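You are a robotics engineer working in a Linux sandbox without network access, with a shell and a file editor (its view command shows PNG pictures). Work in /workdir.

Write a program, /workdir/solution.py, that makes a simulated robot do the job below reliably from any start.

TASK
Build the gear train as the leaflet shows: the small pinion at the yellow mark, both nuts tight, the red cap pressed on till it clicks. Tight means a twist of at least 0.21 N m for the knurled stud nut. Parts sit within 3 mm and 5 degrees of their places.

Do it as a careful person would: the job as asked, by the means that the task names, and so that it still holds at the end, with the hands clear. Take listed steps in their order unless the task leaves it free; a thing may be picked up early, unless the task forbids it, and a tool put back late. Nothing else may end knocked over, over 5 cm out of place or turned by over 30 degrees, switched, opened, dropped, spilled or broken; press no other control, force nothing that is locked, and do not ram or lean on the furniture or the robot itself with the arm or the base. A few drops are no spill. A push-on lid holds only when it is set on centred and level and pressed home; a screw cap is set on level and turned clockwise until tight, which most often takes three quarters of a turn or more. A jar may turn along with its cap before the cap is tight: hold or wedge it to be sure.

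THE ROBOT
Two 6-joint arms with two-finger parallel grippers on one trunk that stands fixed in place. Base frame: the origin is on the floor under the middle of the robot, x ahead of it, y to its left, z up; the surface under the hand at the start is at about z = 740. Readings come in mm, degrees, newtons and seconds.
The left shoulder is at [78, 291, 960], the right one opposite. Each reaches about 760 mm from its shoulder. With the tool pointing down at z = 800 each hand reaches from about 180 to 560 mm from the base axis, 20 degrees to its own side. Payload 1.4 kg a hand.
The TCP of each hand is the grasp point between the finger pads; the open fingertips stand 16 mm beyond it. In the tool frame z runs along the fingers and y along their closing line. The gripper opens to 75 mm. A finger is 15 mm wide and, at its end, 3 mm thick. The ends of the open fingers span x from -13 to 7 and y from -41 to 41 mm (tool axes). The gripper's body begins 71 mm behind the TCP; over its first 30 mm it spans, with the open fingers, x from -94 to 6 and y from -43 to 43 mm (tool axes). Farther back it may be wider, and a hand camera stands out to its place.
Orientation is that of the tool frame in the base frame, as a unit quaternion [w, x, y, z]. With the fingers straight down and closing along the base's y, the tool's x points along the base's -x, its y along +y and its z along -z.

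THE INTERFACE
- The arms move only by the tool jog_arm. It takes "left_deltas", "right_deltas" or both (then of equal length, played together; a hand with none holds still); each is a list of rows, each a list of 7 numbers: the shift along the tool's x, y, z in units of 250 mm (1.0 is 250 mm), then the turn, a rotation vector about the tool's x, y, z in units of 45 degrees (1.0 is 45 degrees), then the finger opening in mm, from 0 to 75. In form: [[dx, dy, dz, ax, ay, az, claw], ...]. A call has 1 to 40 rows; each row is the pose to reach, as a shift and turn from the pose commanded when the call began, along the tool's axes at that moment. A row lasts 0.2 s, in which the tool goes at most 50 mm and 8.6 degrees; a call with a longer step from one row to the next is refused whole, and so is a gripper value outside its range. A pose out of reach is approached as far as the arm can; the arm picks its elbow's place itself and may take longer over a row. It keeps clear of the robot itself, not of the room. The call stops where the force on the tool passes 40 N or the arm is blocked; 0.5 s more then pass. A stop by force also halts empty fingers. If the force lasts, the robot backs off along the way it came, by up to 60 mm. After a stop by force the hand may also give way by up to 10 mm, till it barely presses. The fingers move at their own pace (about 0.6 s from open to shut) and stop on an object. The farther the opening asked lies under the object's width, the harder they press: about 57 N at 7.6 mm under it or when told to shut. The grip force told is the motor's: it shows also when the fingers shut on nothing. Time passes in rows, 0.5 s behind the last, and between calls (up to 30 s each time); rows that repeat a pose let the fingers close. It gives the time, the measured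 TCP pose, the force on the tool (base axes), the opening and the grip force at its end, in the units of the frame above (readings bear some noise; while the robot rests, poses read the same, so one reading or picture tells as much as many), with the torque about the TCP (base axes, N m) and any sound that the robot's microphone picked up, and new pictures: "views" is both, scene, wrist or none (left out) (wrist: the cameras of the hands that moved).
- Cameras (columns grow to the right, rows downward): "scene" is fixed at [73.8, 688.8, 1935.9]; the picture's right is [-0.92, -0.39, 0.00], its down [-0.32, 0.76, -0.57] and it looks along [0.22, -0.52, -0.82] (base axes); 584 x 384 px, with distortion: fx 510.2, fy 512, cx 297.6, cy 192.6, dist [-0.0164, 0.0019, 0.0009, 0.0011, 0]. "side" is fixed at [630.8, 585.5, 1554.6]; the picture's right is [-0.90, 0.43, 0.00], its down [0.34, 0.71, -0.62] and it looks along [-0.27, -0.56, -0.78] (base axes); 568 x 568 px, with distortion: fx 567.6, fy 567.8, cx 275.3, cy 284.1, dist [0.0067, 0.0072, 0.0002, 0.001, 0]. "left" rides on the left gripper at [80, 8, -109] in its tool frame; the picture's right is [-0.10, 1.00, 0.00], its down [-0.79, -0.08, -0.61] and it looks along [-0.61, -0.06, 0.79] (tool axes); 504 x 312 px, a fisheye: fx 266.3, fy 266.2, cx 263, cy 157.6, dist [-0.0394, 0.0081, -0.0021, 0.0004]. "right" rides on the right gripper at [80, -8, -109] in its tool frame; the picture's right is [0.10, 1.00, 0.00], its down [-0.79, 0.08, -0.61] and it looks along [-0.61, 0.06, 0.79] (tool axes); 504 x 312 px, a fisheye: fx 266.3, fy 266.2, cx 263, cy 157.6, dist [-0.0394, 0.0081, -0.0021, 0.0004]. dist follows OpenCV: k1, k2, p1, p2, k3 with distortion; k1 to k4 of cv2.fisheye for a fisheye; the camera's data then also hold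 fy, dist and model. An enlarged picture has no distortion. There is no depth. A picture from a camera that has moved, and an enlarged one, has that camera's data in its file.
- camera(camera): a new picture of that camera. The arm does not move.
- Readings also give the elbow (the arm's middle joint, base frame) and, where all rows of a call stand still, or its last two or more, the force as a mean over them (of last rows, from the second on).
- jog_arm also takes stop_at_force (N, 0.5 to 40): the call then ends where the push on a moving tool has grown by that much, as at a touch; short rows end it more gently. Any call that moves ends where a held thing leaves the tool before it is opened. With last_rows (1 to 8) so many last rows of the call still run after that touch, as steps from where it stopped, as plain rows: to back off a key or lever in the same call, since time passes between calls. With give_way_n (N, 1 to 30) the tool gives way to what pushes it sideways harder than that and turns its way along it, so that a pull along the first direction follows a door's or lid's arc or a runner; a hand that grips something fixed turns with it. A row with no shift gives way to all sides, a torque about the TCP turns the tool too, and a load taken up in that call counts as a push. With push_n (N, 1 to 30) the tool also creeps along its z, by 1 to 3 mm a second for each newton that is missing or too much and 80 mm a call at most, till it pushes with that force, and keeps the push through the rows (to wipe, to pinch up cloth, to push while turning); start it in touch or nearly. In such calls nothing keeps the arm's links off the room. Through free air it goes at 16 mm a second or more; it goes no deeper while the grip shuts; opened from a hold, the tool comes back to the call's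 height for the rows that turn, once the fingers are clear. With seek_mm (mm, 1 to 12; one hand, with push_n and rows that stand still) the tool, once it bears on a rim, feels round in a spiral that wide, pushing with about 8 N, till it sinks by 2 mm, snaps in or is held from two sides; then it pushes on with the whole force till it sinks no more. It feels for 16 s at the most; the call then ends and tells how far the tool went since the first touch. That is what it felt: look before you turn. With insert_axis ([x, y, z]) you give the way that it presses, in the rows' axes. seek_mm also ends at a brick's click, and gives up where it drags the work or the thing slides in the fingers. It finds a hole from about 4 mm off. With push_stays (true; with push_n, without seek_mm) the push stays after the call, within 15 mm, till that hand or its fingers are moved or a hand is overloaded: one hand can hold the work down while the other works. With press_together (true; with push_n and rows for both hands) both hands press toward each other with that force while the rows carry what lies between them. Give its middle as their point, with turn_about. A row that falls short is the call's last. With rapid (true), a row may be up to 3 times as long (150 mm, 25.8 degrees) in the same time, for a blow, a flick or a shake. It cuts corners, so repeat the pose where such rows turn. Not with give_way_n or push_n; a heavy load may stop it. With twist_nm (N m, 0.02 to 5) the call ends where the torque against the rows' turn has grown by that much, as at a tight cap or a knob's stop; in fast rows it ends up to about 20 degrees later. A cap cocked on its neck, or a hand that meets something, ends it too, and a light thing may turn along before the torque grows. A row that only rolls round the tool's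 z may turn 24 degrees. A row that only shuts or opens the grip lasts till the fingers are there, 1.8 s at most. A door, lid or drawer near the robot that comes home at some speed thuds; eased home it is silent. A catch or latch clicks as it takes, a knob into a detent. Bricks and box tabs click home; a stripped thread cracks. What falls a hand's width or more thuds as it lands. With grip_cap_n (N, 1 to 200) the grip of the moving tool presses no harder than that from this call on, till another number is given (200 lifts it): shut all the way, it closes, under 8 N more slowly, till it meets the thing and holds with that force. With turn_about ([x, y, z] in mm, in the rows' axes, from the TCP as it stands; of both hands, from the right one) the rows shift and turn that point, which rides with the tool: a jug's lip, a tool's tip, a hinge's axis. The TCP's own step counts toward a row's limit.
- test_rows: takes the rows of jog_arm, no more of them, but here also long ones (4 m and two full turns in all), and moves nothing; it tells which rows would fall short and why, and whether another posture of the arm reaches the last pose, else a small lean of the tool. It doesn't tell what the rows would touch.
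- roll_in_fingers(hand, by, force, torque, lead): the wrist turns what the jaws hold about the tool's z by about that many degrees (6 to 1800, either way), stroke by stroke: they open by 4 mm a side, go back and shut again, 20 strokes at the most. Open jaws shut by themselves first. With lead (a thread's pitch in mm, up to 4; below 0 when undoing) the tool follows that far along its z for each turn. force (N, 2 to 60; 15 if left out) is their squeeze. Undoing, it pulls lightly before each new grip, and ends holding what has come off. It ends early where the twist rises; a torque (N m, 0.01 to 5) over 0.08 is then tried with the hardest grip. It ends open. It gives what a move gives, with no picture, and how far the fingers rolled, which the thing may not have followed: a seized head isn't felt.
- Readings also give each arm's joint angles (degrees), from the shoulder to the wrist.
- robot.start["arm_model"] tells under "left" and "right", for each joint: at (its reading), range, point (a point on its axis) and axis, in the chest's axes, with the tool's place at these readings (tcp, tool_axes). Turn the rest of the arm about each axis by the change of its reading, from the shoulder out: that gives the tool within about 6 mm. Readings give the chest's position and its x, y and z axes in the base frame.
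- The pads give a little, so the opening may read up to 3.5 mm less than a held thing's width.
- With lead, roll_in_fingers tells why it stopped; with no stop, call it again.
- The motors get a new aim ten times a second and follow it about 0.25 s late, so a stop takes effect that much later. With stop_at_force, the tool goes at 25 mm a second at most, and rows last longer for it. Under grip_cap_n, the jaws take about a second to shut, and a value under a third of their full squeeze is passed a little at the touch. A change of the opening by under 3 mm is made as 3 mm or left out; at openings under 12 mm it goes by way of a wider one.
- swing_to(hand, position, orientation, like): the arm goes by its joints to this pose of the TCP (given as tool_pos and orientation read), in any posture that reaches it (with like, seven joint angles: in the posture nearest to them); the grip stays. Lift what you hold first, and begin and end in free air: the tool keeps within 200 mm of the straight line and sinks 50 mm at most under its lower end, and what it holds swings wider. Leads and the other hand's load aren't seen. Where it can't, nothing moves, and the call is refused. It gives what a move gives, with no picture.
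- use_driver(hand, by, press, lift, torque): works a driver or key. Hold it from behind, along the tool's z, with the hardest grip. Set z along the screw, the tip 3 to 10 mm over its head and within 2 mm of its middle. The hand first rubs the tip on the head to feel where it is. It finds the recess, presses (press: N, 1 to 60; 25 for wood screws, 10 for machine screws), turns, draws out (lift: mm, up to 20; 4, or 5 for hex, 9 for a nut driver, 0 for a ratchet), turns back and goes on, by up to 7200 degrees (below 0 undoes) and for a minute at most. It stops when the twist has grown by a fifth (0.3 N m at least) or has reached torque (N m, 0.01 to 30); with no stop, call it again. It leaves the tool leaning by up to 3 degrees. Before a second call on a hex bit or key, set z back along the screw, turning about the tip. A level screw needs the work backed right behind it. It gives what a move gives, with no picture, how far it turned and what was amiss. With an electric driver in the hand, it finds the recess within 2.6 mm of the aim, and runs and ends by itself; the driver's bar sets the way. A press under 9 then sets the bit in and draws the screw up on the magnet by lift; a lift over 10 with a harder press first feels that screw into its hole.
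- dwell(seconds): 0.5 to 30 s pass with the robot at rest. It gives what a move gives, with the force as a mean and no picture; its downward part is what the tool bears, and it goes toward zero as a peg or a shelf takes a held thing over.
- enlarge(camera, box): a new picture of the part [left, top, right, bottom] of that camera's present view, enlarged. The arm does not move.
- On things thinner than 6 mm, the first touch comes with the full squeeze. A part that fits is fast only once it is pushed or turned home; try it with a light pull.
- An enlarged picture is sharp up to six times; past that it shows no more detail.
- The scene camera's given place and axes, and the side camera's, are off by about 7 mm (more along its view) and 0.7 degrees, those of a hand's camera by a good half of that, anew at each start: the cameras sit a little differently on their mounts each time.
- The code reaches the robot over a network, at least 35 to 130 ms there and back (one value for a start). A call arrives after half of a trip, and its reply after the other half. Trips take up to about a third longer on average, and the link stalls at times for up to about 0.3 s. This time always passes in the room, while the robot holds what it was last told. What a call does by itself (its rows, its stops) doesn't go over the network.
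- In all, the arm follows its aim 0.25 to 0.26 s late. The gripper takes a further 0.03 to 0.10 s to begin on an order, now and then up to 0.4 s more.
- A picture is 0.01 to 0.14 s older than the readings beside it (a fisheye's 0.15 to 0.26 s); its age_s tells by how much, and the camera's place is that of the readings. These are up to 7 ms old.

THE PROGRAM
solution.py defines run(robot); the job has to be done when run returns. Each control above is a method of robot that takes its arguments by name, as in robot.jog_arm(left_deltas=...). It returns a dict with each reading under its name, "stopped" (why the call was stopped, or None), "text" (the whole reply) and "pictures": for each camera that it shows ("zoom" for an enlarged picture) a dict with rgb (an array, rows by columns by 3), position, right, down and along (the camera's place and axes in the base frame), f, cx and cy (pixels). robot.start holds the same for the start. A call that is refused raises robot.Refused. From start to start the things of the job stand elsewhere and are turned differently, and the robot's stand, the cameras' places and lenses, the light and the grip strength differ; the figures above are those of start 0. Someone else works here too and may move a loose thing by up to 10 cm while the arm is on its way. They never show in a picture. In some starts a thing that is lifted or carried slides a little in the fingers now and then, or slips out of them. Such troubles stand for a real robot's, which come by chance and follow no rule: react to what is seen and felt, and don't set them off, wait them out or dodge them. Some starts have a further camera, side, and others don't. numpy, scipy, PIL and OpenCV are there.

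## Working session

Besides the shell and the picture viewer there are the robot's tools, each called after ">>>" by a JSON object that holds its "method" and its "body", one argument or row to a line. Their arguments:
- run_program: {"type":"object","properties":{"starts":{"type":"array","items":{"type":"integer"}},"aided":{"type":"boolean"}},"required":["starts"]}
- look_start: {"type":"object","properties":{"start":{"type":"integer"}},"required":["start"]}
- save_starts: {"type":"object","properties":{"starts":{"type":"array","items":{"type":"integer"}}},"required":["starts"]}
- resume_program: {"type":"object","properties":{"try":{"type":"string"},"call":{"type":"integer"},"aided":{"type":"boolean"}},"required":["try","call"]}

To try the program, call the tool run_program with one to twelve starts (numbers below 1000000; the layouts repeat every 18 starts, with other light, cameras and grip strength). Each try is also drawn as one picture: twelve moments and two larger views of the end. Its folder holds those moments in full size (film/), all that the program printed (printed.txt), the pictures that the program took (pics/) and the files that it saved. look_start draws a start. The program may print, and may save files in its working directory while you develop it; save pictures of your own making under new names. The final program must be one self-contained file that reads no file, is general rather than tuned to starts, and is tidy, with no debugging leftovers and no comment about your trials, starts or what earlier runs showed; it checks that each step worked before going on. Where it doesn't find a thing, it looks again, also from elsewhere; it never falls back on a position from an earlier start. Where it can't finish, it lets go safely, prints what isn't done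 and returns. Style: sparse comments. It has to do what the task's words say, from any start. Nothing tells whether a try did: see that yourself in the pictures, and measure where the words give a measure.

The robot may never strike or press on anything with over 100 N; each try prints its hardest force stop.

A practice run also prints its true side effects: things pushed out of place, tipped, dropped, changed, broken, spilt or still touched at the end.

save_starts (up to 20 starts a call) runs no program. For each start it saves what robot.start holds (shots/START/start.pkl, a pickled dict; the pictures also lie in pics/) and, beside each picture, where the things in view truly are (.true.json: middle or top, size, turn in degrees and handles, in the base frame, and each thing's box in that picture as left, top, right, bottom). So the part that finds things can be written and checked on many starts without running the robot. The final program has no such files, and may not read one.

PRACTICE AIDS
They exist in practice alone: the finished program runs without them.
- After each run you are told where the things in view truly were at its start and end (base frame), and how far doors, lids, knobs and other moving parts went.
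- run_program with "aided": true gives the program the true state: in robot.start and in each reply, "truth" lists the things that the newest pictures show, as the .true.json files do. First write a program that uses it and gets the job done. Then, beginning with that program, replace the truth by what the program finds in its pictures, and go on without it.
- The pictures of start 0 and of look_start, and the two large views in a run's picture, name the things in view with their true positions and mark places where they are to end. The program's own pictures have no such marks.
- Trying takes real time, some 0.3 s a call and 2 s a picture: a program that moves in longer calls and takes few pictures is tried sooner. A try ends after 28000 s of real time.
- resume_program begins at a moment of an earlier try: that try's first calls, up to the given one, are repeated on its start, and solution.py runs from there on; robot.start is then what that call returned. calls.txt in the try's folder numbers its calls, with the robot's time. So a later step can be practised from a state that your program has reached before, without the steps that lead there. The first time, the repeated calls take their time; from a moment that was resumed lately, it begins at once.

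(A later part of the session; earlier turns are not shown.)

```bash
cd /workdir && cat src/h_bench.py
```

```text
# ---------------------------------------------------------------- what lies on the table

STEPS = [("bush", 1, 0), ("bush", 0, 0), ("bush", -1, 0), ("pinion", 1, 4), ("short spacer", -1, 4),
         ("double gear", 0, 4), ("long spacer", 1, 16), ("brass gear", -1, 17), ("tie bar", 0, 42),
         ("nut", 1, 52), ("nut", -1, 52), ("cap", 0, 52)]
GREY, DARK = ((-0.7, 9), (-9, -0.03), (0.06, 9)), ((-9, -0.1), (-9, 0.01), (0.02, 9))
TINTS = {"bush": ((-9, 9), (0.0, 0.4), (-9, 0.1)), "pinion": GREY, "double gear": GREY, "nut": GREY,
         "short spacer": DARK, "long spacer": DARK, "brass gear": ((-0.5, 9), (-0.15, 0.07), (-9, 0.04)),
         "tie bar": ((-0.5, 9), (0.06, 0.6), (-9, 0.04)), "cap": ((-9, 9), (0.35, 9), (-9, 9))}


def looks_like(view, name, T):
    colour = tint(view, SHAPES[name], T)
    return all(low < c < high for c, (low, high) in zip(colour, TINTS[name]))


def reddish(view, shape, T):
    """Whether what lies within a part's outline is clearly redder than the rest of the picture."""
    redness = np.log(view.light[..., 0] / view.light[..., 1])
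    within = outline_mask(view, [apply(T, shape.skin)])
    return within.any() and np.median(redness[within]) > np.median(redness) + 0.35


def refine(view, name, T, sigma, hiders, prior):
    shape = SHAPES[name]
    sigma = [*sigma[:2], 10 if shape.period else 0.01, *sigma[2:]]
    fit = Fit([view], shape, T, sigma, [2, 1.2, 0.8, 0.5][name != "tie bar":], hiders, prior=prior)
    if name != "double gear":
        return fit
    # Its two wheels repeat together only every 90 degrees.
    return max((Fit([view], shape, spun(fit.pose, a * DEG), sigma, [0.8, 0.5], hiders) for a in range(0, 90, 10)),
               key=lambda f: f.support)


def fit_standing(view, name, guess, hiders, reach):
    """Fits an upright part near a guess; gives the sweep's score and the fit."""
    shape = SHAPES[name]
    spins = [a * DEG + f for a in range(-6, 7, 2) for f in (0, np.pi)] if name == "tie bar" else turns(shape)
    poses = [spun(raised(guess, dz), a) for a in spins for dz in (-3, 0, 3)]
    score, T, shift = sweep(view, shape, poses, reach, hiders)
    T = slide(view, T, shift, UP, UP * shape.height * 0.7)
    return score, refine(view, name, T, [0.7, 0.7, 20, 20, 2.5], hiders, frame([*T[:2, 3], guess[2, 3]], T[:3, :3]))


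def fit_on_stud(view, name, seat, hiders, highest):
    """Fits a part that is somewhere on its stud; gives the sweep's score and the fit."""
    poses = [spun(raised(seat, h), a) for h in np.arange(0, highest, 2.0) for a in turns(SHAPES[name])]
    score, T, shift = sweep(view, SHAPES[name], poses, 2, hiders)
    start = slide(view, T, shift, UP, UP * SHAPES[name].height * 0.7)
    return score, refine(view, name, start, [1.5, 1.5, 0.7, 0.7, 6], hiders, T)


class Part:
    """rise is how far above its seat the part is, if it is on its stud."""
    rise, fastened = None, False

    def __init__(self, name, pose, score=0.0, lost=False):
        self.name, self.kind, self.shape = name, KINDS[name], SHAPES[name]
        self.pose, self.score, self.lost = pose, score, lost

    @property
    def place(self):
        return self.pose[:3, 3]

    @property
    def middle(self):
        return middle_of(self.shape, self.pose)

    @property
    def fallen(self):
        return lean(self.pose) > 45 * DEG

    @property
    def seated(self):
        return self.rise is not None and self.rise <= (3.0 if self.name == "cap" else 1.8)

    def covers(self, other):
        x, y, _ = apply(inv(self.pose), other.place)
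        if isinstance(self.shape, Bar):
            return np.hypot(max(abs(x) - 54, 0), y) < 22
        return np.hypot(x, y) < self.shape.radius + 10


class Bench:
    """The two arms and all that they have seen. Fitted parts have their poses in the plate's frame."""

    def __init__(self, robot):
        self.leaflet, self.stand = frame([900, 0, TABLE]), stand_blocks(frame([470, 0, TABLE]), 400)
        self.arms = [Arm(robot, "left", self.stand), Arm(robot, "right", self.stand)]
        self.plate, self.plate_lost = None, False
        self.loose, self.fitted, self.glimpses, self.attempts = [], [], [], []

    def blocks(self, without=None):
        return [PLATFORM] + self.stand + self.work_blocks(without)

    def work_blocks(self, without=None):
        blocks = [b for p in self.loose if p is not without for b in blocks_of(p.kind, p.pose)]
        if self.plate is not None:
            blocks.append(block(self.plate, Plate.half, 0, Plate.level))
            blocks += [block(self.plate @ frame([0, 52 * k, 0]), (0, 0), 5, Plate.level + top)
                       for k, top in Plate.studs.items()]
            blocks += [b for p in self.fitted if p is not without for b in blocks_of(p.kind, self.plate @ p.pose)]
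        return blocks

    def around(self, part, spot):
        """The things that may hide some of a loose part at a spot."""
        near = [(p.shape, p.pose) for p in self.loose if p is not part and not p.lost and norm(p.place - spot) < 100]
        return near + [(Plate(self.fitted), self.plate)] * int(self.over_plate(spot, 40))

    def over_plate(self, p, margin):
        return (np.abs(apply(inv(self.plate), p)[..., :2]) < np.add(Plate.half, margin)).all(-1)

    def park(self, arm):
        rest = frame([300, 400 * arm.side, 950], tool_axes(0, 10 * DEG))
        if norm(arm.pose[:3, 3] - rest[:3, 3]) > 30:
            arm.go(*arm.way_to(rest), rest)

    def use(self, arm):
        self.park(self.arms[arm is self.arms[0]])
        arm.resync()

    def viewpoint(self, arm, spot, distance, yaw, least_slant):
        """A tool pose from which the camera sees the spot clear of the fingers."""
        skin, blocks = hand_points(arm.side, 75), self.blocks()
        for swing, far, slant in product((0, 30, -30, 60, -60), (1.0, 1.15, 1.3, 1.5), range(least_slant, 50, 5)):
            R = tool_axes(bearing(arm, spot) + (yaw + swing) * DEG, (slant - 7) * DEG)
            T = frame(spot - R @ (arm.mount[:3, 3] + far * distance * unit(arm.mount[:3, :3] @ [0, -0.58, 1])), R)
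            if (T[2, 3] > CRUISE - 10 and not out_of_sight(T @ arm.mount, spot)
                    and np.isfinite(pose_cost(arm, T, skin, blocks, 15, 20))):
                return T
        return None

    def face(self, arm, spot, distance, yaw=0.0, slant=10):
        T = self.viewpoint(arm, spot, distance, yaw, slant)
        if T is not None:
            self.use(arm)
            arm.settle(T)
        return T is not None

    def look(self, arm, spot, distance, radius, yaw=0.0, slant=10):
        return arm.view(spot, radius) if self.face(arm, spot, distance, yaw, slant) else None

    def arms_for(self, spot):
        return sorted(self.arms, key=lambda arm: -arm.side * spot[1])

    def find_cameras(self):
        for arm in self.arms:
            for k in range(4):
                mount, support = fit_fingers(arm.picture(0, -0.1, 0.4), arm.mount, arm.opening)
                say("fingers", arm.name, support, mount[:3, 3] - arm.mount[:3, 3])  # DEV
                if support > 0.8:
                    arm.mount = mount
                    break
                self.face(arm, np.array([300 + 50 * k, 300 * arm.side, TABLE]), 260)
        return True

    def sight_plate(self, arm, view):
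        """Fits the plate, wherever it lies in the picture, and adds that to the arm's calibration."""
        patch = green_patch(view)
        if patch is None or patch[2] < 9000:
            return False
        guesses = [frame(patch[0], rot(2, patch[1] + a * DEG)) for a in (-90, 90)]
        fits = (fit_plate([view], T, self.fitted, [arm.fingers], arm.pose, 18) for T in guesses)
        fit = max(fits, key=lambda f: f.support)
        log_fit("plate", fit.pose, support=fit.support)  # DEV
        say("plate", arm.name, fit.support, fit.count, fit.pose[:3, 3], turn_of(fit.pose) / DEG)  # DEV
        if fit.support < 0.55 or fit.count < 120:
            return False
        if self.plate_lost:
            self.plate = upright(raised(fit.pose, Plate.level - fit.pose[2, 3]))
        else:
            arm.calibration.add(arm.q, inv(arm.pose) @ fit.pose, fit.information)
            self.plate = calibrate([a.calibration for a in self.arms], fit.pose)
            self.stand[:] = stand_blocks(frame([self.plate[0, 3] + 140, 0, TABLE]), 400)
            self.glimpses.append((arm, arm.q, view))
        return True

    def find_plate(self):
        for x, y, side in ((400, 0, 0), (400, 0, 1), (330, 150, 0), (330, -150, 1), (520, 100, 0), (520, -100, 1)):
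            arm = self.arms[side]
            view = self.look(arm, np.array([x, y, Plate.level]), 380, 300)
            patch = view and green_patch(view)
            if patch and patch[2] > 5000:
                view = self.look(arm, patch[0], 320, 170)
                if view and self.sight_plate(arm, view):
                    return True
        return False

    def find_plate_again(self):
        self.plate_lost = not self.find_plate()
        if self.plate_lost:
            raise Setback("the green plate was not found")

    def calibrate_arms(self):
        for arm in self.arms:
            for yaw, slant, distance in ((-40, 15, 290), (40, 15, 290), (0, 40, 260), (0, 10, 260),
                                         (-20, 30, 320), (20, 30, 320), (0, 25, 360), (60, 25, 300), (-60, 25, 300)):
                if len(arm.calibration.sightings) < 4 + (arm is self.arms[0]):
                    view = self.look(arm, self.plate[:3, 3], distance, 160, yaw, slant)
                    view and self.sight_plate(arm, view)
            say("calibrated", arm.name, len(arm.calibration.sightings), arm.calibration.x[:6], self.plate[:2, 3], heading(self.plate[:, 0]) / DEG)  # DEV
        return all(len(arm.calibration.sightings) >= 3 for arm in self.arms)

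    def find_leaflet(self):
        for arm, q, view in self.glimpses:
            view.camera = arm.calibration.true_pose(q) @ arm.mount
        score, T = leaflet_in([view for _, _, view in self.glimpses])
        say("leaflet", score, apply(T, [96, 0, 0]), heading(T[:, 0]) / DEG)  # DEV
        if score > 0.05:
            self.leaflet, self.stand[:] = T, stand_blocks(T, 215)

    def wanted(self):
        names = [name for name, _, _ in STEPS[len(self.fitted):]]
        return {name: names.count(name) for name in names}

    def spot_parts(self, arm, view, names):
        found = []
        for score, name, T in parts_in(view, [arm.fingers], names):
            part = Part(name, T, score)
            known = any(f.name == name and f.covers(part) for f in found)
            if not known and not self.over_plate(part.place, 5) and looks_like(view, name, T):
                found.append(part)
        return found

    def survey(self, shift=0.0):
        """Looks over the table and keeps the best sighting at each place, large parts first; tells if all are there."""
        found, kept, wanted = [], [], self.wanted()
        rows = np.linspace(260, self.plate[0, 3] + 170, 3)
        for arm in self.arms[::-1]:
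            for x, y in [(x, 120) for x in rows] + [(x, 370) for x in rows[::-1]]:
                view = self.look(arm, np.array([x + shift, (y + shift) * arm.side, TABLE]), 290, 190)
                if view:
                    found += self.spot_parts(arm, view, wanted)
        for part in sorted(found, key=lambda p: -p.score - 0.1 * (p.shape.radius > 30 and p.score > 0.135)):
            if part.score > 0.11 and wanted[part.name] and not any(p.covers(part) or part.covers(p) for p in kept):
                kept.append(part)
                wanted[part.name] -= 1
        self.loose = kept + [Part(name, self.plate, lost=True) for name, count in wanted.items() for _ in range(count)]
        log_survey(self, found)  # DEV
        return not any(wanted.values())

    def known_shapes(self, arm):
        """Clouds of points whose outlines cover all that is known to be in a picture."""
        parts = [apply(p.pose, p.shape.skin) for p in self.loose if not p.lost]
        on_plate = [apply(p.pose, p.shape.skin) for p in self.fitted]
        on_plate += [np.vstack([ring(5, z, (0, 52 * k))[:, :3] for z in (0, top)]) for k, top in Plate.studs.items()]
        on_plate.append(list(product((-Plate.mark[0], Plate.mark[0]), Plate.mark[1:3], (0,))))
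        hand = hand_points(arm.side, arm.opening)
        fingers = [apply(arm.pose, hand[(hand[:, 1] * s > 0) & (hand[:, 2] > -50)]) for s in (-1, 1)]
        leaflet = apply(self.leaflet, [(x, y, z) for x, z in ((-10, 0), (100, 0), (100, 200)) for y in (-225, 225)])
        return parts + [apply(self.plate, P) for P in on_plate] + fingers + [leaflet]

    def may_lie(self, shape, T, slack):
        """Whether a part could lie at a pose: neither afloat, nor sunk in, nor where another one is."""
        skin, core = apply(T, shape.skin), apply(T, 0.6 * shape.skin + UP * 0.2 * shape.height)
        floor = np.where(self.over_plate(skin, -slack), Plate.level, TABLE)
        others = [(p.shape, p.pose) for p in self.loose if not p.lost]
        others += [(p.shape, self.plate @ p.pose) for p in self.fitted]
        return ((skin[:, 2] > floor - slack).all() and headroom(skin, self.work_blocks(), 4) < slack
                and all(norm(middle_of(s, V) - middle_of(shape, T)) > 9 and s.inside(apply(inv(V), core)).mean() < 0.25
                        for s, V in others))

    def examine(self, arm, part, spot):
        """Zooms in on a spot and fits the lost part there; gives the merit of the fit and the pose."""
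        shape = part.shape
        view = arm.view(spot, max(shape.radius, shape.height / 2) + 20)
        pixel = view.project(spot)
        levels = [z for z in Plate.level + np.arange(0, 65, 16) if self.over_plate(view.on_level(pixel, z + 10), 12)]
        levels += [TABLE] * int(not levels or not self.over_plate(view.on_level(pixel, TABLE + 10), -10))
        hiders = [arm.fingers] + self.around(part, spot)
        merit, T = fit_anyhow(view, part.name, pixel, levels, hiders, partial(self.may_lie, shape))
        log_fit(part.name, T, merit=merit, what="lost", spot=spot, scene=scene_of(self))  # DEV
        say("  examine", part.name, merit, middle_of(shape, T), lean(T) / DEG)  # DEV
        return merit * (part.name != "cap" or reddish(view, shape, T)), T

    def clear_views(self, arm, part, T, yaw):
        """Arms and yaws for a close look at a part, those from which least of it is hidden first."""
        spot, options = middle_of(part.shape, T), []
        for other, turned in product((arm, self.arms[arm is self.arms[0]]), yaw + np.array([30, -30, 70, -70])):
            V = self.viewpoint(other, spot, 170, turned, 0)
            if V is not None:
                share = hidden(apply(T, part.shape.skin), (V @ other.mount)[:3, 3], self.around(part, spot)).mean()
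                options.append((share + 0.02 * len(options), other, turned))
        return [option[1:] for option in sorted(options, key=lambda option: option[0])]

    def search(self, arm, view, part, yaw):
        """Examines whatever in the picture may be the lost part, the likeliest from close by; tells if it is there."""
        standing = [f for f in self.spot_parts(arm, view, [part.name])
                    if not any(p.covers(f) for p in self.loose if not p.lost)]
        spots, leads = [f.middle for f in standing if f.score > 0.14], []
        for pixel in odd_patches(view, min(part.shape.radius, 40), self.plate, self.known_shapes(arm))[:7]:
            high = view.on_level(pixel, Plate.level + 15)
            spots.append(high if self.over_plate(high, 5) else view.on_level(pixel, TABLE + 10))
        for spot in spots:
            if all(merit < 1 for merit, _ in leads) and (arm.sees(spot) or self.face(arm, spot, 230, yaw, 0)):
                leads.append(self.examine(arm, part, spot))
        for merit, T in sorted(leads, key=lambda lead: -lead[0])[:2]:
            for other, turned in self.clear_views(arm, part, T, yaw)[:2]:
                if merit > 0.58 and self.face(other, middle_of(part.shape, T), 170, turned, 0):
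                    merit, T = self.examine(other, part, middle_of(part.shape, T))
                    if merit > (0.72 if part.name == "nut" else 0.85):
                        part.pose, part.lost = T, False
                        return True
        return False

    def find_again(self, part, yaw):
        """Looks for a part that is no longer where it was, first round that place and then everywhere."""
        last = np.r_[part.place[:2], TABLE]
        grid = [np.array([x, y, TABLE]) for x in np.linspace(260, self.plate[0, 3] + 190, 3)
                for y in range(-500, 501, 200)]
        spots = [(last, yaw), (last, yaw + 40)] + [(p, yaw) for p in sorted(grid, key=lambda p: norm(p - last))]
        for spot, turned in spots:
            for arm in self.arms_for(spot):
                view = self.look(arm, spot, 260, 170, turned, 0)
                view and log_fit(part.name, part.pose, what="wide", scene=scene_of(self))  # DEV
                if view and self.search(arm, view, part, yaw):
                    return True
                if view:
                    break
        return False
```

```bash
cd /workdir && cat src/e_find.py src/i_planner.py
```

```text
# ---------------------------------------------------------------- finding parts

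def round_spots(view, level=TABLE + 22, scale=1.4):
    """Pixels at which level circles of a bore's size show, best first."""
    corners = view.on_level(np.array([[0, 0], [0, 1], [1, 0], [1, 1]]) * view.size, level)[:, :2]
    low, high = np.maximum(corners.min(0), [130, -600]), np.minimum(corners.max(0), [790, 600])
    if (high - low < 30).any():
        return []
    x, y = np.meshgrid(*(np.arange(a, b, 1 / scale) for a, b in zip(low, high)))
    pixels = view.project(np.dstack([x, y, x * 0 + level]))
    flat = np.log(view.sample(pixels, 0.5 * view.pixels_per_mm([*(low + high) / 2, level]) / scale))
    gx, gy = (cv2.Sobel(flat, cv2.CV_32F, 1 - k, k) / 8 for k in (0, 1))
    xx, xy, yy = (gx * gx).sum(2), (gx * gy).sum(2), (gy * gy).sum(2)
    damp = view.shows(pixels) / (xx + yy + 0.04 ** 2)
    a, b = ((xx - yy) * damp).astype(np.float32), (2 * xy * damp).astype(np.float32)
    u, v = np.meshgrid(*[np.arange(-16, 17) / scale] * 2)
    angle, score = 2 * np.arctan2(v, u), 0
    for radius in (5.6, 8.4):
        band = np.exp(-0.5 * ((np.hypot(u, v) - radius) / 0.7) ** 2)
        match = sum(cv2.filter2D(m, -1, band * f(angle) / band.sum()) for m, f in ((a, np.cos), (b, np.sin)))
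        score = np.maximum(score, match)
    peaks = (score > 0.2) & (score >= cv2.dilate(score, np.ones((9, 9))))
    return pixels[peaks][np.argsort(-score[peaks])][:45]


def turns(shape, yaw=0.0):
    return yaw + (np.arange(4) / 4 * shape.pitch if shape.pitch else np.zeros(1))


def tint(view, shape, T):
    """Brightness, redness and blueness of a part's top against what is around it, and the surround's own blueness."""
    a = np.linspace(0, 2 * np.pi, 24, endpoint=False)
    circle = np.c_[np.cos(a), np.sin(a), 0 * a]
    if isinstance(shape, Bar):
        top, around = circle * [44, 10, 0] + UP * 10, circle * [95, 45, 0]
    else:
        top = circle * (shape.outer[-1, 0] + shape.bore[-1, 0]) / 2 + UP * shape.height
        around = circle * (shape.radius + 22) + UP * shape.height / 2
    colours = (np.log(view.sample(view.project(apply(T, P))[None], 0.7)[0]) for P in (top, around))
    own, rest = (np.median(c @ [[0, 1, 0], [1, -1, -1], [0, 0, 1]], 0) for c in colours)
    return np.r_[own - rest, rest[2], rest[1]]


def parts_in(view, hiders, kinds):
    """Upright parts in a picture, as (score, kind, pose)."""
    spots, found = round_spots(view), []
    for kind in kinds:
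        shape = SHAPES[kind]
        places = [view.on_level(s, TABLE + shape.height) - UP * shape.height for s in spots]
        for p in places:
            if kind == "tie bar":
                mates = [m for m in places if abs(norm(m - p) - 52) < 4]
                poses = [frame(c, rot(2, heading(m - p) + a * DEG))
                         for m in mates for c in (p, m) for a in (-1.5, 0, 1.5)]
            else:
                poses = [frame(p, rot(2, a)) for a in turns(shape)]
            if poses:
                score, T, shift = sweep(view, shape, poses, 3, hiders)
                if score > 0.07:
                    found.append((score, kind, slide(view, T, shift, UP, UP * shape.height * 0.7)))
    return sorted(found, key=lambda f: -f[0])


def outline_mask(view, clouds, grow=0.0):
    """Marks the pixels within the outline of each cloud of points, grown by so many pixels."""
    mask = np.zeros(view.rgb.shape[:2], np.uint8)
    for P in clouds:
        if (apply(inv(view.camera), P)[:, 2] > 10).all():
            cv2.fillConvexPoly(mask, cv2.convexHull(view.project(P).astype(np.int32)), 1)
    return cv2.distanceTransform(1 - mask, cv2.DIST_L2, 3) <= grow


def odd_patches(view, size, plate, known):
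    """Pixels at which the colour stands out from the table or the plate and no known thing is, clearest first."""
    scale = view.pixels_per_mm(view.on_level(view.size / 2, TABLE))
    colour = np.log(cv2.GaussianBlur(view.light, (0, 0), 1.5) - 12)
    colour = colour @ np.float32([[1.3, 0, 0], [-1.3, -1, 0.22], [0, 1, 0]])
    x, y = Plate.half
    top = apply(plate, list(product((9 - x, x - 9), (9 - y, y - 9), (0,))))
    body = apply(plate, list(product((-x, x), (-y, y), (0, TABLE - Plate.level))))
    pixels = np.dstack(np.indices(view.size[::-1])[::-1])
    past_robot = np.minimum(*(view.on_level(pixels, z)[..., 0] for z in (TABLE, PLATFORM[-1]))) > PLATFORM[3] + 5
    free, odd = ~outline_mask(view, known, 2.5 * scale) & past_robot, 0
    for region in (outline_mask(view, [top]), ~outline_mask(view, [body], 3 * scale)):
        weight = (region & free)[..., None] * np.float32([1, 1, 1])
        window = (int(6 * size * scale),) * 2
        usual = cv2.blur(colour * weight, window) / (cv2.blur(weight, window) + 1e-6)
        odd = odd + np.minimum(norm((colour - usual) * weight), 0.4)
    odd = cv2.GaussianBlur(odd, (0, 0), 0.4 * size * scale, borderType=cv2.BORDER_CONSTANT)
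    peaks = (odd > 0.07) & (odd >= cv2.dilate(odd, np.ones((int(2 * size * scale),) * 2)))
    return np.argwhere(peaks)[np.argsort(-odd[peaks]), ::-1]


def stable_leans(name):
    """The leans at which a part rests on a flat top: upright, on its side, upside down."""
    if SHAPES[name].radius > 30:
        return np.zeros(1)
    return np.radians([0, 97 if name == "bush" else 90, 180][:2 if name in REVERSIBLE else 3])


def attitudes(name):
    """The ways in which a part that was dropped may be turned."""
    if name == "tie bar":
        leans = [rot(1, pitch * DEG) @ rot(0, roll * DEG) for pitch in (0, -13, 13, -26, 26) for roll in (0, -22, 22)]
        return [rot(2, yaw * DEG) @ R for yaw in range(0, 180, 6) for R in leans]
    aslant = (14, 28, 42) if SHAPES[name].radius > 30 else (25, 55) if name in REVERSIBLE else (25, 55, 125, 155)
    steps = [(a, 12 if np.sin(a) > 0.5 else 360) for a in stable_leans(name)] + [(a * DEG, 30) for a in aslant]
    return [rot(2, yaw * DEG) @ rot(1, a) @ rot(2, spin)
            for a, step in steps for yaw in range(0, 360, step) for spin in turns(SHAPES[name])[::2]]


def middle_of(shape, T):
    return apply(T, UP * shape.height / 2)


def resting(shape, R, spot):
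    """The pose in which a part, turned by R, has its middle over the spot and its lowest point on that level."""
    return frame(np.r_[spot[:2] - R[:2, 2] * shape.height / 2, spot[2] - (shape.skin @ R[2]).min()], R)


def resting_at(view, shape, R, pixel, level):
    """The pose in which a part, turned by R, rests on a level with its middle at a pixel."""
    height = middle_of(shape, resting(shape, R, UP * level))[2]
    return resting(shape, R, np.r_[view.on_level(pixel, height)[:2], level])


def righted(name, R):
    """The nearest turn in which the part rests, and how far off that is."""
    if name in REVERSIBLE and R[2, 2] < -0.01:
        R = R @ rot(0, np.pi)
    off = min(stable_leans(name) - lean(R), key=abs)
    return turn(unit(np.cross(UP, R[:, 2])) * off) @ R, abs(off)


def foot_of(shape, T):
    return apply(T, shape.skin)[:, 2].min()


def borne_out(view, shape, T, hiders):
    """The share of a part's edges, by their length in the picture, that the picture shows."""
    E = seen_edges(view, shape, T, hiders)
    if len(E) < 40 or not view.shows(view.project(middle_of(shape, T))):
        return 0.0
    u, scale = in_picture(view, E, T)[0], view.pixels_per_mm(T[:3, 3])
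    pixel, _, good = find_edges(view, E, T, 0.5)
    weight = 1 / (norm(u[:, None] - u) < 1.2 * scale).sum(1)
    return weight @ (good & (norm(pixel - u) < max(0.9, 0.25 * scale))) / (weight.sum() + 2)


def at_rest(view, name, T, hiders):
    """The pose, if there is one near T, in which the part lies flat on the table or the plate."""
    shape, (R, off) = SHAPES[name], righted(name, T[:3, :3])
    level = min((TABLE, Plate.level), key=lambda z: abs(z - foot_of(shape, T)))
    if off > 30 * DEG or abs(foot_of(shape, T) - level) > 14:
        return []
    V = resting_at(view, shape, R, view.project(middle_of(shape, T)), level)
    pivot = frame(middle_of(shape, V))
    return [Fit([view], shape, V, [0.3, 0.3, 6, 10, 10, 1], [2, 1.2, 0.8, 0.5, 0.5], hiders, pivot).pose]


def fit_tumbled(view, name, guess, hiders, reach):
    """Fits a part that lies anyhow near a guess; gives the merit of the fit and the pose."""
    shape, bar = SHAPES[name], name == "tie bar"
    middle, ray = UP * shape.height / 2, unit(guess[:3, 3] - view.camera[:3, 3])
    tips = product((-8, 0, 8), (-6, 0, 6), (-2, 0, 2)) if bar else product((-8, 0, 8), (-8, 0, 8), (0,))
    poses = [spun(guess @ frame(middle, turn(np.radians(tip))) @ frame(-middle), a)
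             for tip in tips for a in turns(shape)]
    _, T, shift = sweep(view, shape, poses, reach, hiders, spacing=1.2)
    T = slide(view, T, shift, ray, middle)
    score, T, shift = sweep(view, shape, [moved(T, ray * d) for d in range(-12, 13, 3)], 2, hiders)
    T = slide(view, T, shift, ray, middle)
    spins = {"double gear": range(0, 90, 10), "tie bar": (0, 180)}.get(name, (0,))
    starts = [spun(T, a * DEG) @ frame([d, 0, 0]) for a in spins for d in (0, -52, 52)[:3 if bar else 1]]
    sigma = [8, 8, 8 if shape.period else 0.01, 10, 10, 10]
    fits = (Fit([view], shape, V, sigma, [2, 1.2, 0.8, 0.5, 0.5], hiders, V @ frame(middle)) for V in starts)
    T = max(fits, key=lambda fit: fit.support * fit.count ** 0.5).pose
    options = [(T, -0.08)] + [(V, 0.0) for V in at_rest(view, name, T, hiders)]
    return max(((score + borne_out(view, shape, V, hiders) + doubt, V) for V, doubt in options), key=lambda f: f[0])


def fit_anyhow(view, name, pixel, levels, hiders, possible):
    """Fits a part of which only is known that it shows near a pixel; gives the merit of the fit and the pose."""
    shape, found, tried, fits = SHAPES[name], [], [], []
    for R, level in product(attitudes(name), levels):
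        score, T, shift = sweep(view, KNURLED if name == "nut" else shape, [resting_at(view, shape, R, pixel, level)],
                                max(shape.radius * 0.9, 19), (), 1.2 if name == "tie bar" else 0.6, 1.5)
        found.append((score, slide(view, T, shift, UP, UP * shape.height / 2)))
    for _, T in sorted(found, key=lambda f: -f[0]):
        axis, middle = T[:3, 0 if name == "tie bar" else 2], middle_of(shape, T)
        new = len(tried) < 8 and all(axis @ a < np.cos(20 * DEG) or norm(middle - m) > 15 for a, m in tried)
        if new and possible(T, 16):
            tried.append((axis, middle))
            fits.append(fit_tumbled(view, name, T, hiders, 4))
    return max((f for f in fits if possible(f[1], 8)), key=lambda f: f[0], default=(0.0, found[0][1]))


def green_patch(view):
    """Middle, heading of the long side, and area of the largest green patch, taken to lie at the plate's height."""
    smooth = cv2.GaussianBlur(view.light, (0, 0), 1.5)
    redness = np.log(smooth[..., 0] / smooth[..., 1])
    green = (redness < min(np.percentile(redness, 70) - 0.24, 0.03)) & (smooth[..., 1] > 1.06 * smooth[..., 2])
    count, labels = cv2.connectedComponents(cv2.morphologyEx(green.astype(np.uint8), cv2.MORPH_OPEN, np.ones((5, 5))))
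    best = None
    for k in range(1, count):
        points = view.on_level(np.argwhere(labels == k)[::5, ::-1], Plate.level)[:, :2].astype(np.float32)
        area = 5 * (view.pixels_per_mm(np.c_[points, np.full(len(points), Plate.level)]) ** -2).sum()
        if len(points) > 100 and (best is None or area > best[2]):
            middle, (w, h), angle = cv2.minAreaRect(points)
            best = np.array([*middle, Plate.level]), (angle + 90 * (h > w)) * DEG, area
    return best


def fit_plate(views, guess, fitted, hiders, tool, doubt):
    """The plate's pose in pictures from one spot; doubt is how far, in mm, the guess may be off."""
    sigma = [2, 2, 2.5] + [max(doubt, 4)] * 3
    reaches = [r for r in (40, 28, 18, 12, 8, 5, 3) if r <= doubt]
    rough = Fit(views[:1], Plate(fitted, False), guess, sigma, reaches, hiders, tool)
    starts = [(rough.pose, []), (rough.pose, [5, 3.5]), (guess, [5, 3.5])]
    fits = [Fit(views, Plate(fitted), T, sigma, wide + [2, 1.2, 0.7], hiders, tool, guess) for T, wide in starts]
    return max(fits, key=lambda fit: fit.support)


def leaflet_in(views):
    """The middle of the white leaflet's lower edge, with x pointing into its stand, and how clearly it shows."""
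    slope, across = unit(np.array([1.0, 0, 2])), np.array([0, 1.0, 0])
    rim = [(across * y, slope, [-1, 0, 0]) for y in np.linspace(-195, 195, 14)]
    rim += [(across * 210 * s + slope * d, -s * across, s * across) for s in (-1, 1) for d in np.linspace(25, 175, 6)]
    at, inward, outward = np.array(rim).transpose(1, 0, 2)
    best = (0.0, frame([600, 0, TABLE]))
    for step, count, gap in ((20, 13, 16), (5, 4, 6)):
        grid = np.arange(-count, count + 1) * step
        shifts = np.array([(x, y, 0) for x in grid for y in grid])[:, None]
        start, best = best[1], (-1.0, best[1])
        for T in (spun(start, a) for a in grid / 7 * DEG):
            score = 0
            for view in views:
                pixels = [view.project(apply(T, at + gap * d) + shifts) for d in (inward, outward)]
                inner, outer = (np.log(view.sample(p, 1)) @ [-1, 0, 1.2] for p in pixels)
                shown = view.shows(pixels[0]) & view.shows(pixels[1])
                score = score + (np.clip(inner - outer, -0.7, 0.7) * shown).mean(1)
            if score.max() / len(views) > best[0]:
                best = score.max() / len(views), moved(T, shifts[score.argmax(), 0])
    return best


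def fit_fingers(picture, mount, opening):
    """The camera's true place in the tool frame, and how well the fingers' outline bore it out."""
    view, fingers = View(picture, mount), Fingers(opening)
    _, T, shift = sweep(view, fingers, [frame(mount[:3, 2] * d) for d in np.arange(-18, 19, 1.5)], 16, grain=0.6)
    T = slide(view, T, shift, mount[:3, 2])
    fit = Fit([view], fingers, T, [0.4] * 3 + [5] * 3, [2, 1, 0.5, 0.3], (), mount, frame())
    return inv(fit.pose) @ mount, fit.support


# ---------------------------------------------------------------- choosing how to take and place parts

STROKE = 40 * DEG


class Planner(Bench):
    def failures(self, T):
        """How many grasps like this one have been tried already."""
        return sum(norm((T - V)[:3, 3]) < 25 and norm(turn_of(inv(T) @ V)) < 14 * DEG for V in self.attempts)

    def rise(self, part, T):
        """How far the hand has to rise from holding a part at the pose T till that is clear of the studs."""
        over_plate = self.over_plate(T[:3, 3], part.shape.radius)
        return max(Plate.level + 86 - T[2, 3], 30) if over_plate else 55

    def holds(self, part, tilts, askew=(0,)):
        """For each arm, tilt and group of grasps, the easiest way to take the part; cheapest first."""
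        X, kind, foot = part.pose, part.kind, foot_of(part.shape, part.pose)
        blocks = [[*b[:-1], b[-1] - 4 * (b[-1] < foot + 4)] for b in self.blocks(part)]
        rise, plans = self.rise(part, X), []

        def hold(arm, T, extra):
            for spare, cramped in ((22, 0), (14, 4), (9, 8)):
                gap = min(kind.span(inv(X) @ T) + spare, 75.0)
                cost = pose_cost(arm, T, hand_points(arm.side, gap), blocks, 2.5 if spare > 9 else 1, rise)
                if cost < np.inf:
                    blind = out_of_sight(backed(T, 40) @ arm.mount, part.place)
                    return Plan(cost + extra + cramped + 8 * blind + 3 * self.failures(T), arm, T, gap)
            return Plan()

        for arm, tilt in product(self.arms, tilts):
            groups = fallen_grasps(kind, X, tilt * DEG) if part.fallen else grasps(kind, X, tilt * DEG, askew)
            for extra, poses in groups:
                extra += 0 if part.fallen else min(abs(tilt - 15) / 6, 7)
                plans.append(cheapest(hold(arm, T, extra) for T in poses if arm.reaches(T, 5 * DEG)))
        return sorted((p for p in plans if p.cost < np.inf), key=lambda p: p.cost)

    def placing(self, part, hold, goals, spins=(0,)):
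        """The hold's plan, completed with the easiest of the goal poses."""
        blocks, held = self.blocks(part), inv(hold.pick) @ part.pose
        skin = hand_points(hold.arm.side, part.kind.span(inv(held)) + 12)

        def cost(goal):
            return np.mean([pose_cost(hold.arm, spun(goal, a) @ inv(held), skin, blocks, rise=self.rise(part, goal))
                            for a in spins])

        return cheapest(hold._replace(cost=hold.cost + 1.5 * cost(goal), place=goal @ inv(held)) for goal in goals)

    def plan(self, part, seat):
        """The easiest way to carry a part straight to its seat on the plate."""
        best, goal = Plan(), self.plate @ seat
        spins = (-STROKE, STROKE) if part.name == "nut" else (0,)
        for hold in () if part.fallen else self.holds(part, range(-20 * (part.name == "tie bar"), 50, 5)):
            if hold.cost < best.cost:
                goals = [goal] if part.name == "tie bar" else [spun(goal, a) for a in np.arange(0, 360, 11.25) * DEG]
                goals = goals if part.rise is None else [raised(part.pose, -part.rise)]
                best = cheapest([best, self.placing(part, hold, goals, spins)])
        return best

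    def free_spots(self, part):
        """Places on the bare table, those near the part and within easy reach first."""
        blocks, size = self.blocks(part), max(part.shape.radius, part.shape.height / 2)
        places = [np.array([x, y, TABLE]) for x in np.arange(240, min(self.plate[0, 3] + 130, 540) - size, 30)
                  for y in range(-450, 451, 30)]
        places = [p for p in places if clearance(p[None] - UP * 100, blocks) > size + 24]
        return sorted(places, key=lambda p: norm(p - part.place)
                      + 2 * abs(min(norm((p - shoulder(s))[:2]) for s in (-1, 1)) - 370))

    def setting_down(self, part, hold, spot):
        """Plans to set the part down at a spot in a way in which it comes to rest, each with the pose of that rest."""
        held = inv(hold.pick) @ part.pose
        level = np.arctan2(-held[0, 2], -held[2, 2])
        tilts = {np.clip(wrap(level + s * a), low * DEG, high * DEG) for a in stable_leans(part.name) for s in (-1, 1)
                 for low, high in ((-35, 50), (-27, 43))}
        options = []
        for tilt, yaw in product(sorted(tilts), np.arange(-90, 91, 15 if part.name == "tie bar" else 45) * DEG):
            R = tool_axes(bearing(hold.arm, spot) + yaw, tilt) @ held[:3, :3]
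            rest, off = righted(part.name, R)
            if off < (4 if part.shape.radius > 30 else 13 if lean(rest) > 45 * DEG else 26) * DEG:
                plan = self.placing(part, hold, [resting(part.shape, R, spot)])
                plan = plan._replace(cost=plan.cost + (off / (9 * DEG)) ** 2)
                options.append((plan, resting(part.shape, rest, spot)))
        return [option for option in options if option[0].cost < np.inf]

    def prospect(self, part, pose, seat):
        """How awkward the rest will be once the part lies at a pose."""
        then = Part(part.name, pose)
        self.loose[self.loose.index(part)] = then
        if not then.fallen:
            cost = 0 if seat is None else min(self.plan(then, seat).cost, 30)
        elif lean(pose) > 135 * DEG:
            cost = 70
        else:
            holds = self.holds(then, (-35, -27, 35, 43))
            cost = 35 + min([h.cost for h in holds if abs(h.pick[:3, 2] @ pose[:3, 2]) > 0.45 and
                             (part.name in REVERSIBLE or h.pick[:3, 2] @ pose[:3, 2] < 0)] + [25])
        self.loose[self.loose.index(then)] = part
        return cost

    def staging(self, part, seat):
        """A plan to put a part down where it is nearer to being taken as its seat requires."""
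        tilts = (-35, -27, -15, 0, 15, 27, 35, 43) if part.fallen else range(-20, 55, 5)
        holds = next(filter(None, (self.holds(part, tilts, {-a, a}) for a in (0, 25, 35, 45, 55))), [])
        holds = [h for arm in self.arms for h in [h for h in holds if h.arm is arm][:20 if part.fallen else 4]]
        plans = []
        for spot in self.free_spots(part)[:60:3] if holds else ():
            options = sorted((o for hold in holds for o in self.setting_down(part, hold, spot)),
                             key=lambda o: o[0].cost + lean(o[1]) / DEG)
            plans += [plan._replace(cost=plan.cost + 2 * self.prospect(part, rest, seat))
                      for plan, rest in options[:12 if part.name == "tie bar" or part.fallen else 1]]
            if sum(p.cost < 60 for p in plans) >= 5 or len(plans) > 60:
                break
        return cheapest(plans)

    def making_room(self, part):
        """A neighbour that may be in the way of taking the part, with a plan to put that aside."""
        near = [p for p in self.loose
                if p is not part and not p.lost and norm(p.middle - part.middle) < p.shape.radius + 70]
        for other in sorted(near, key=lambda p: norm(p.middle - part.middle)):
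            plan = self.staging(other, None)
            if plan.cost < np.inf:
                return other, plan
        return part, Plan()
```

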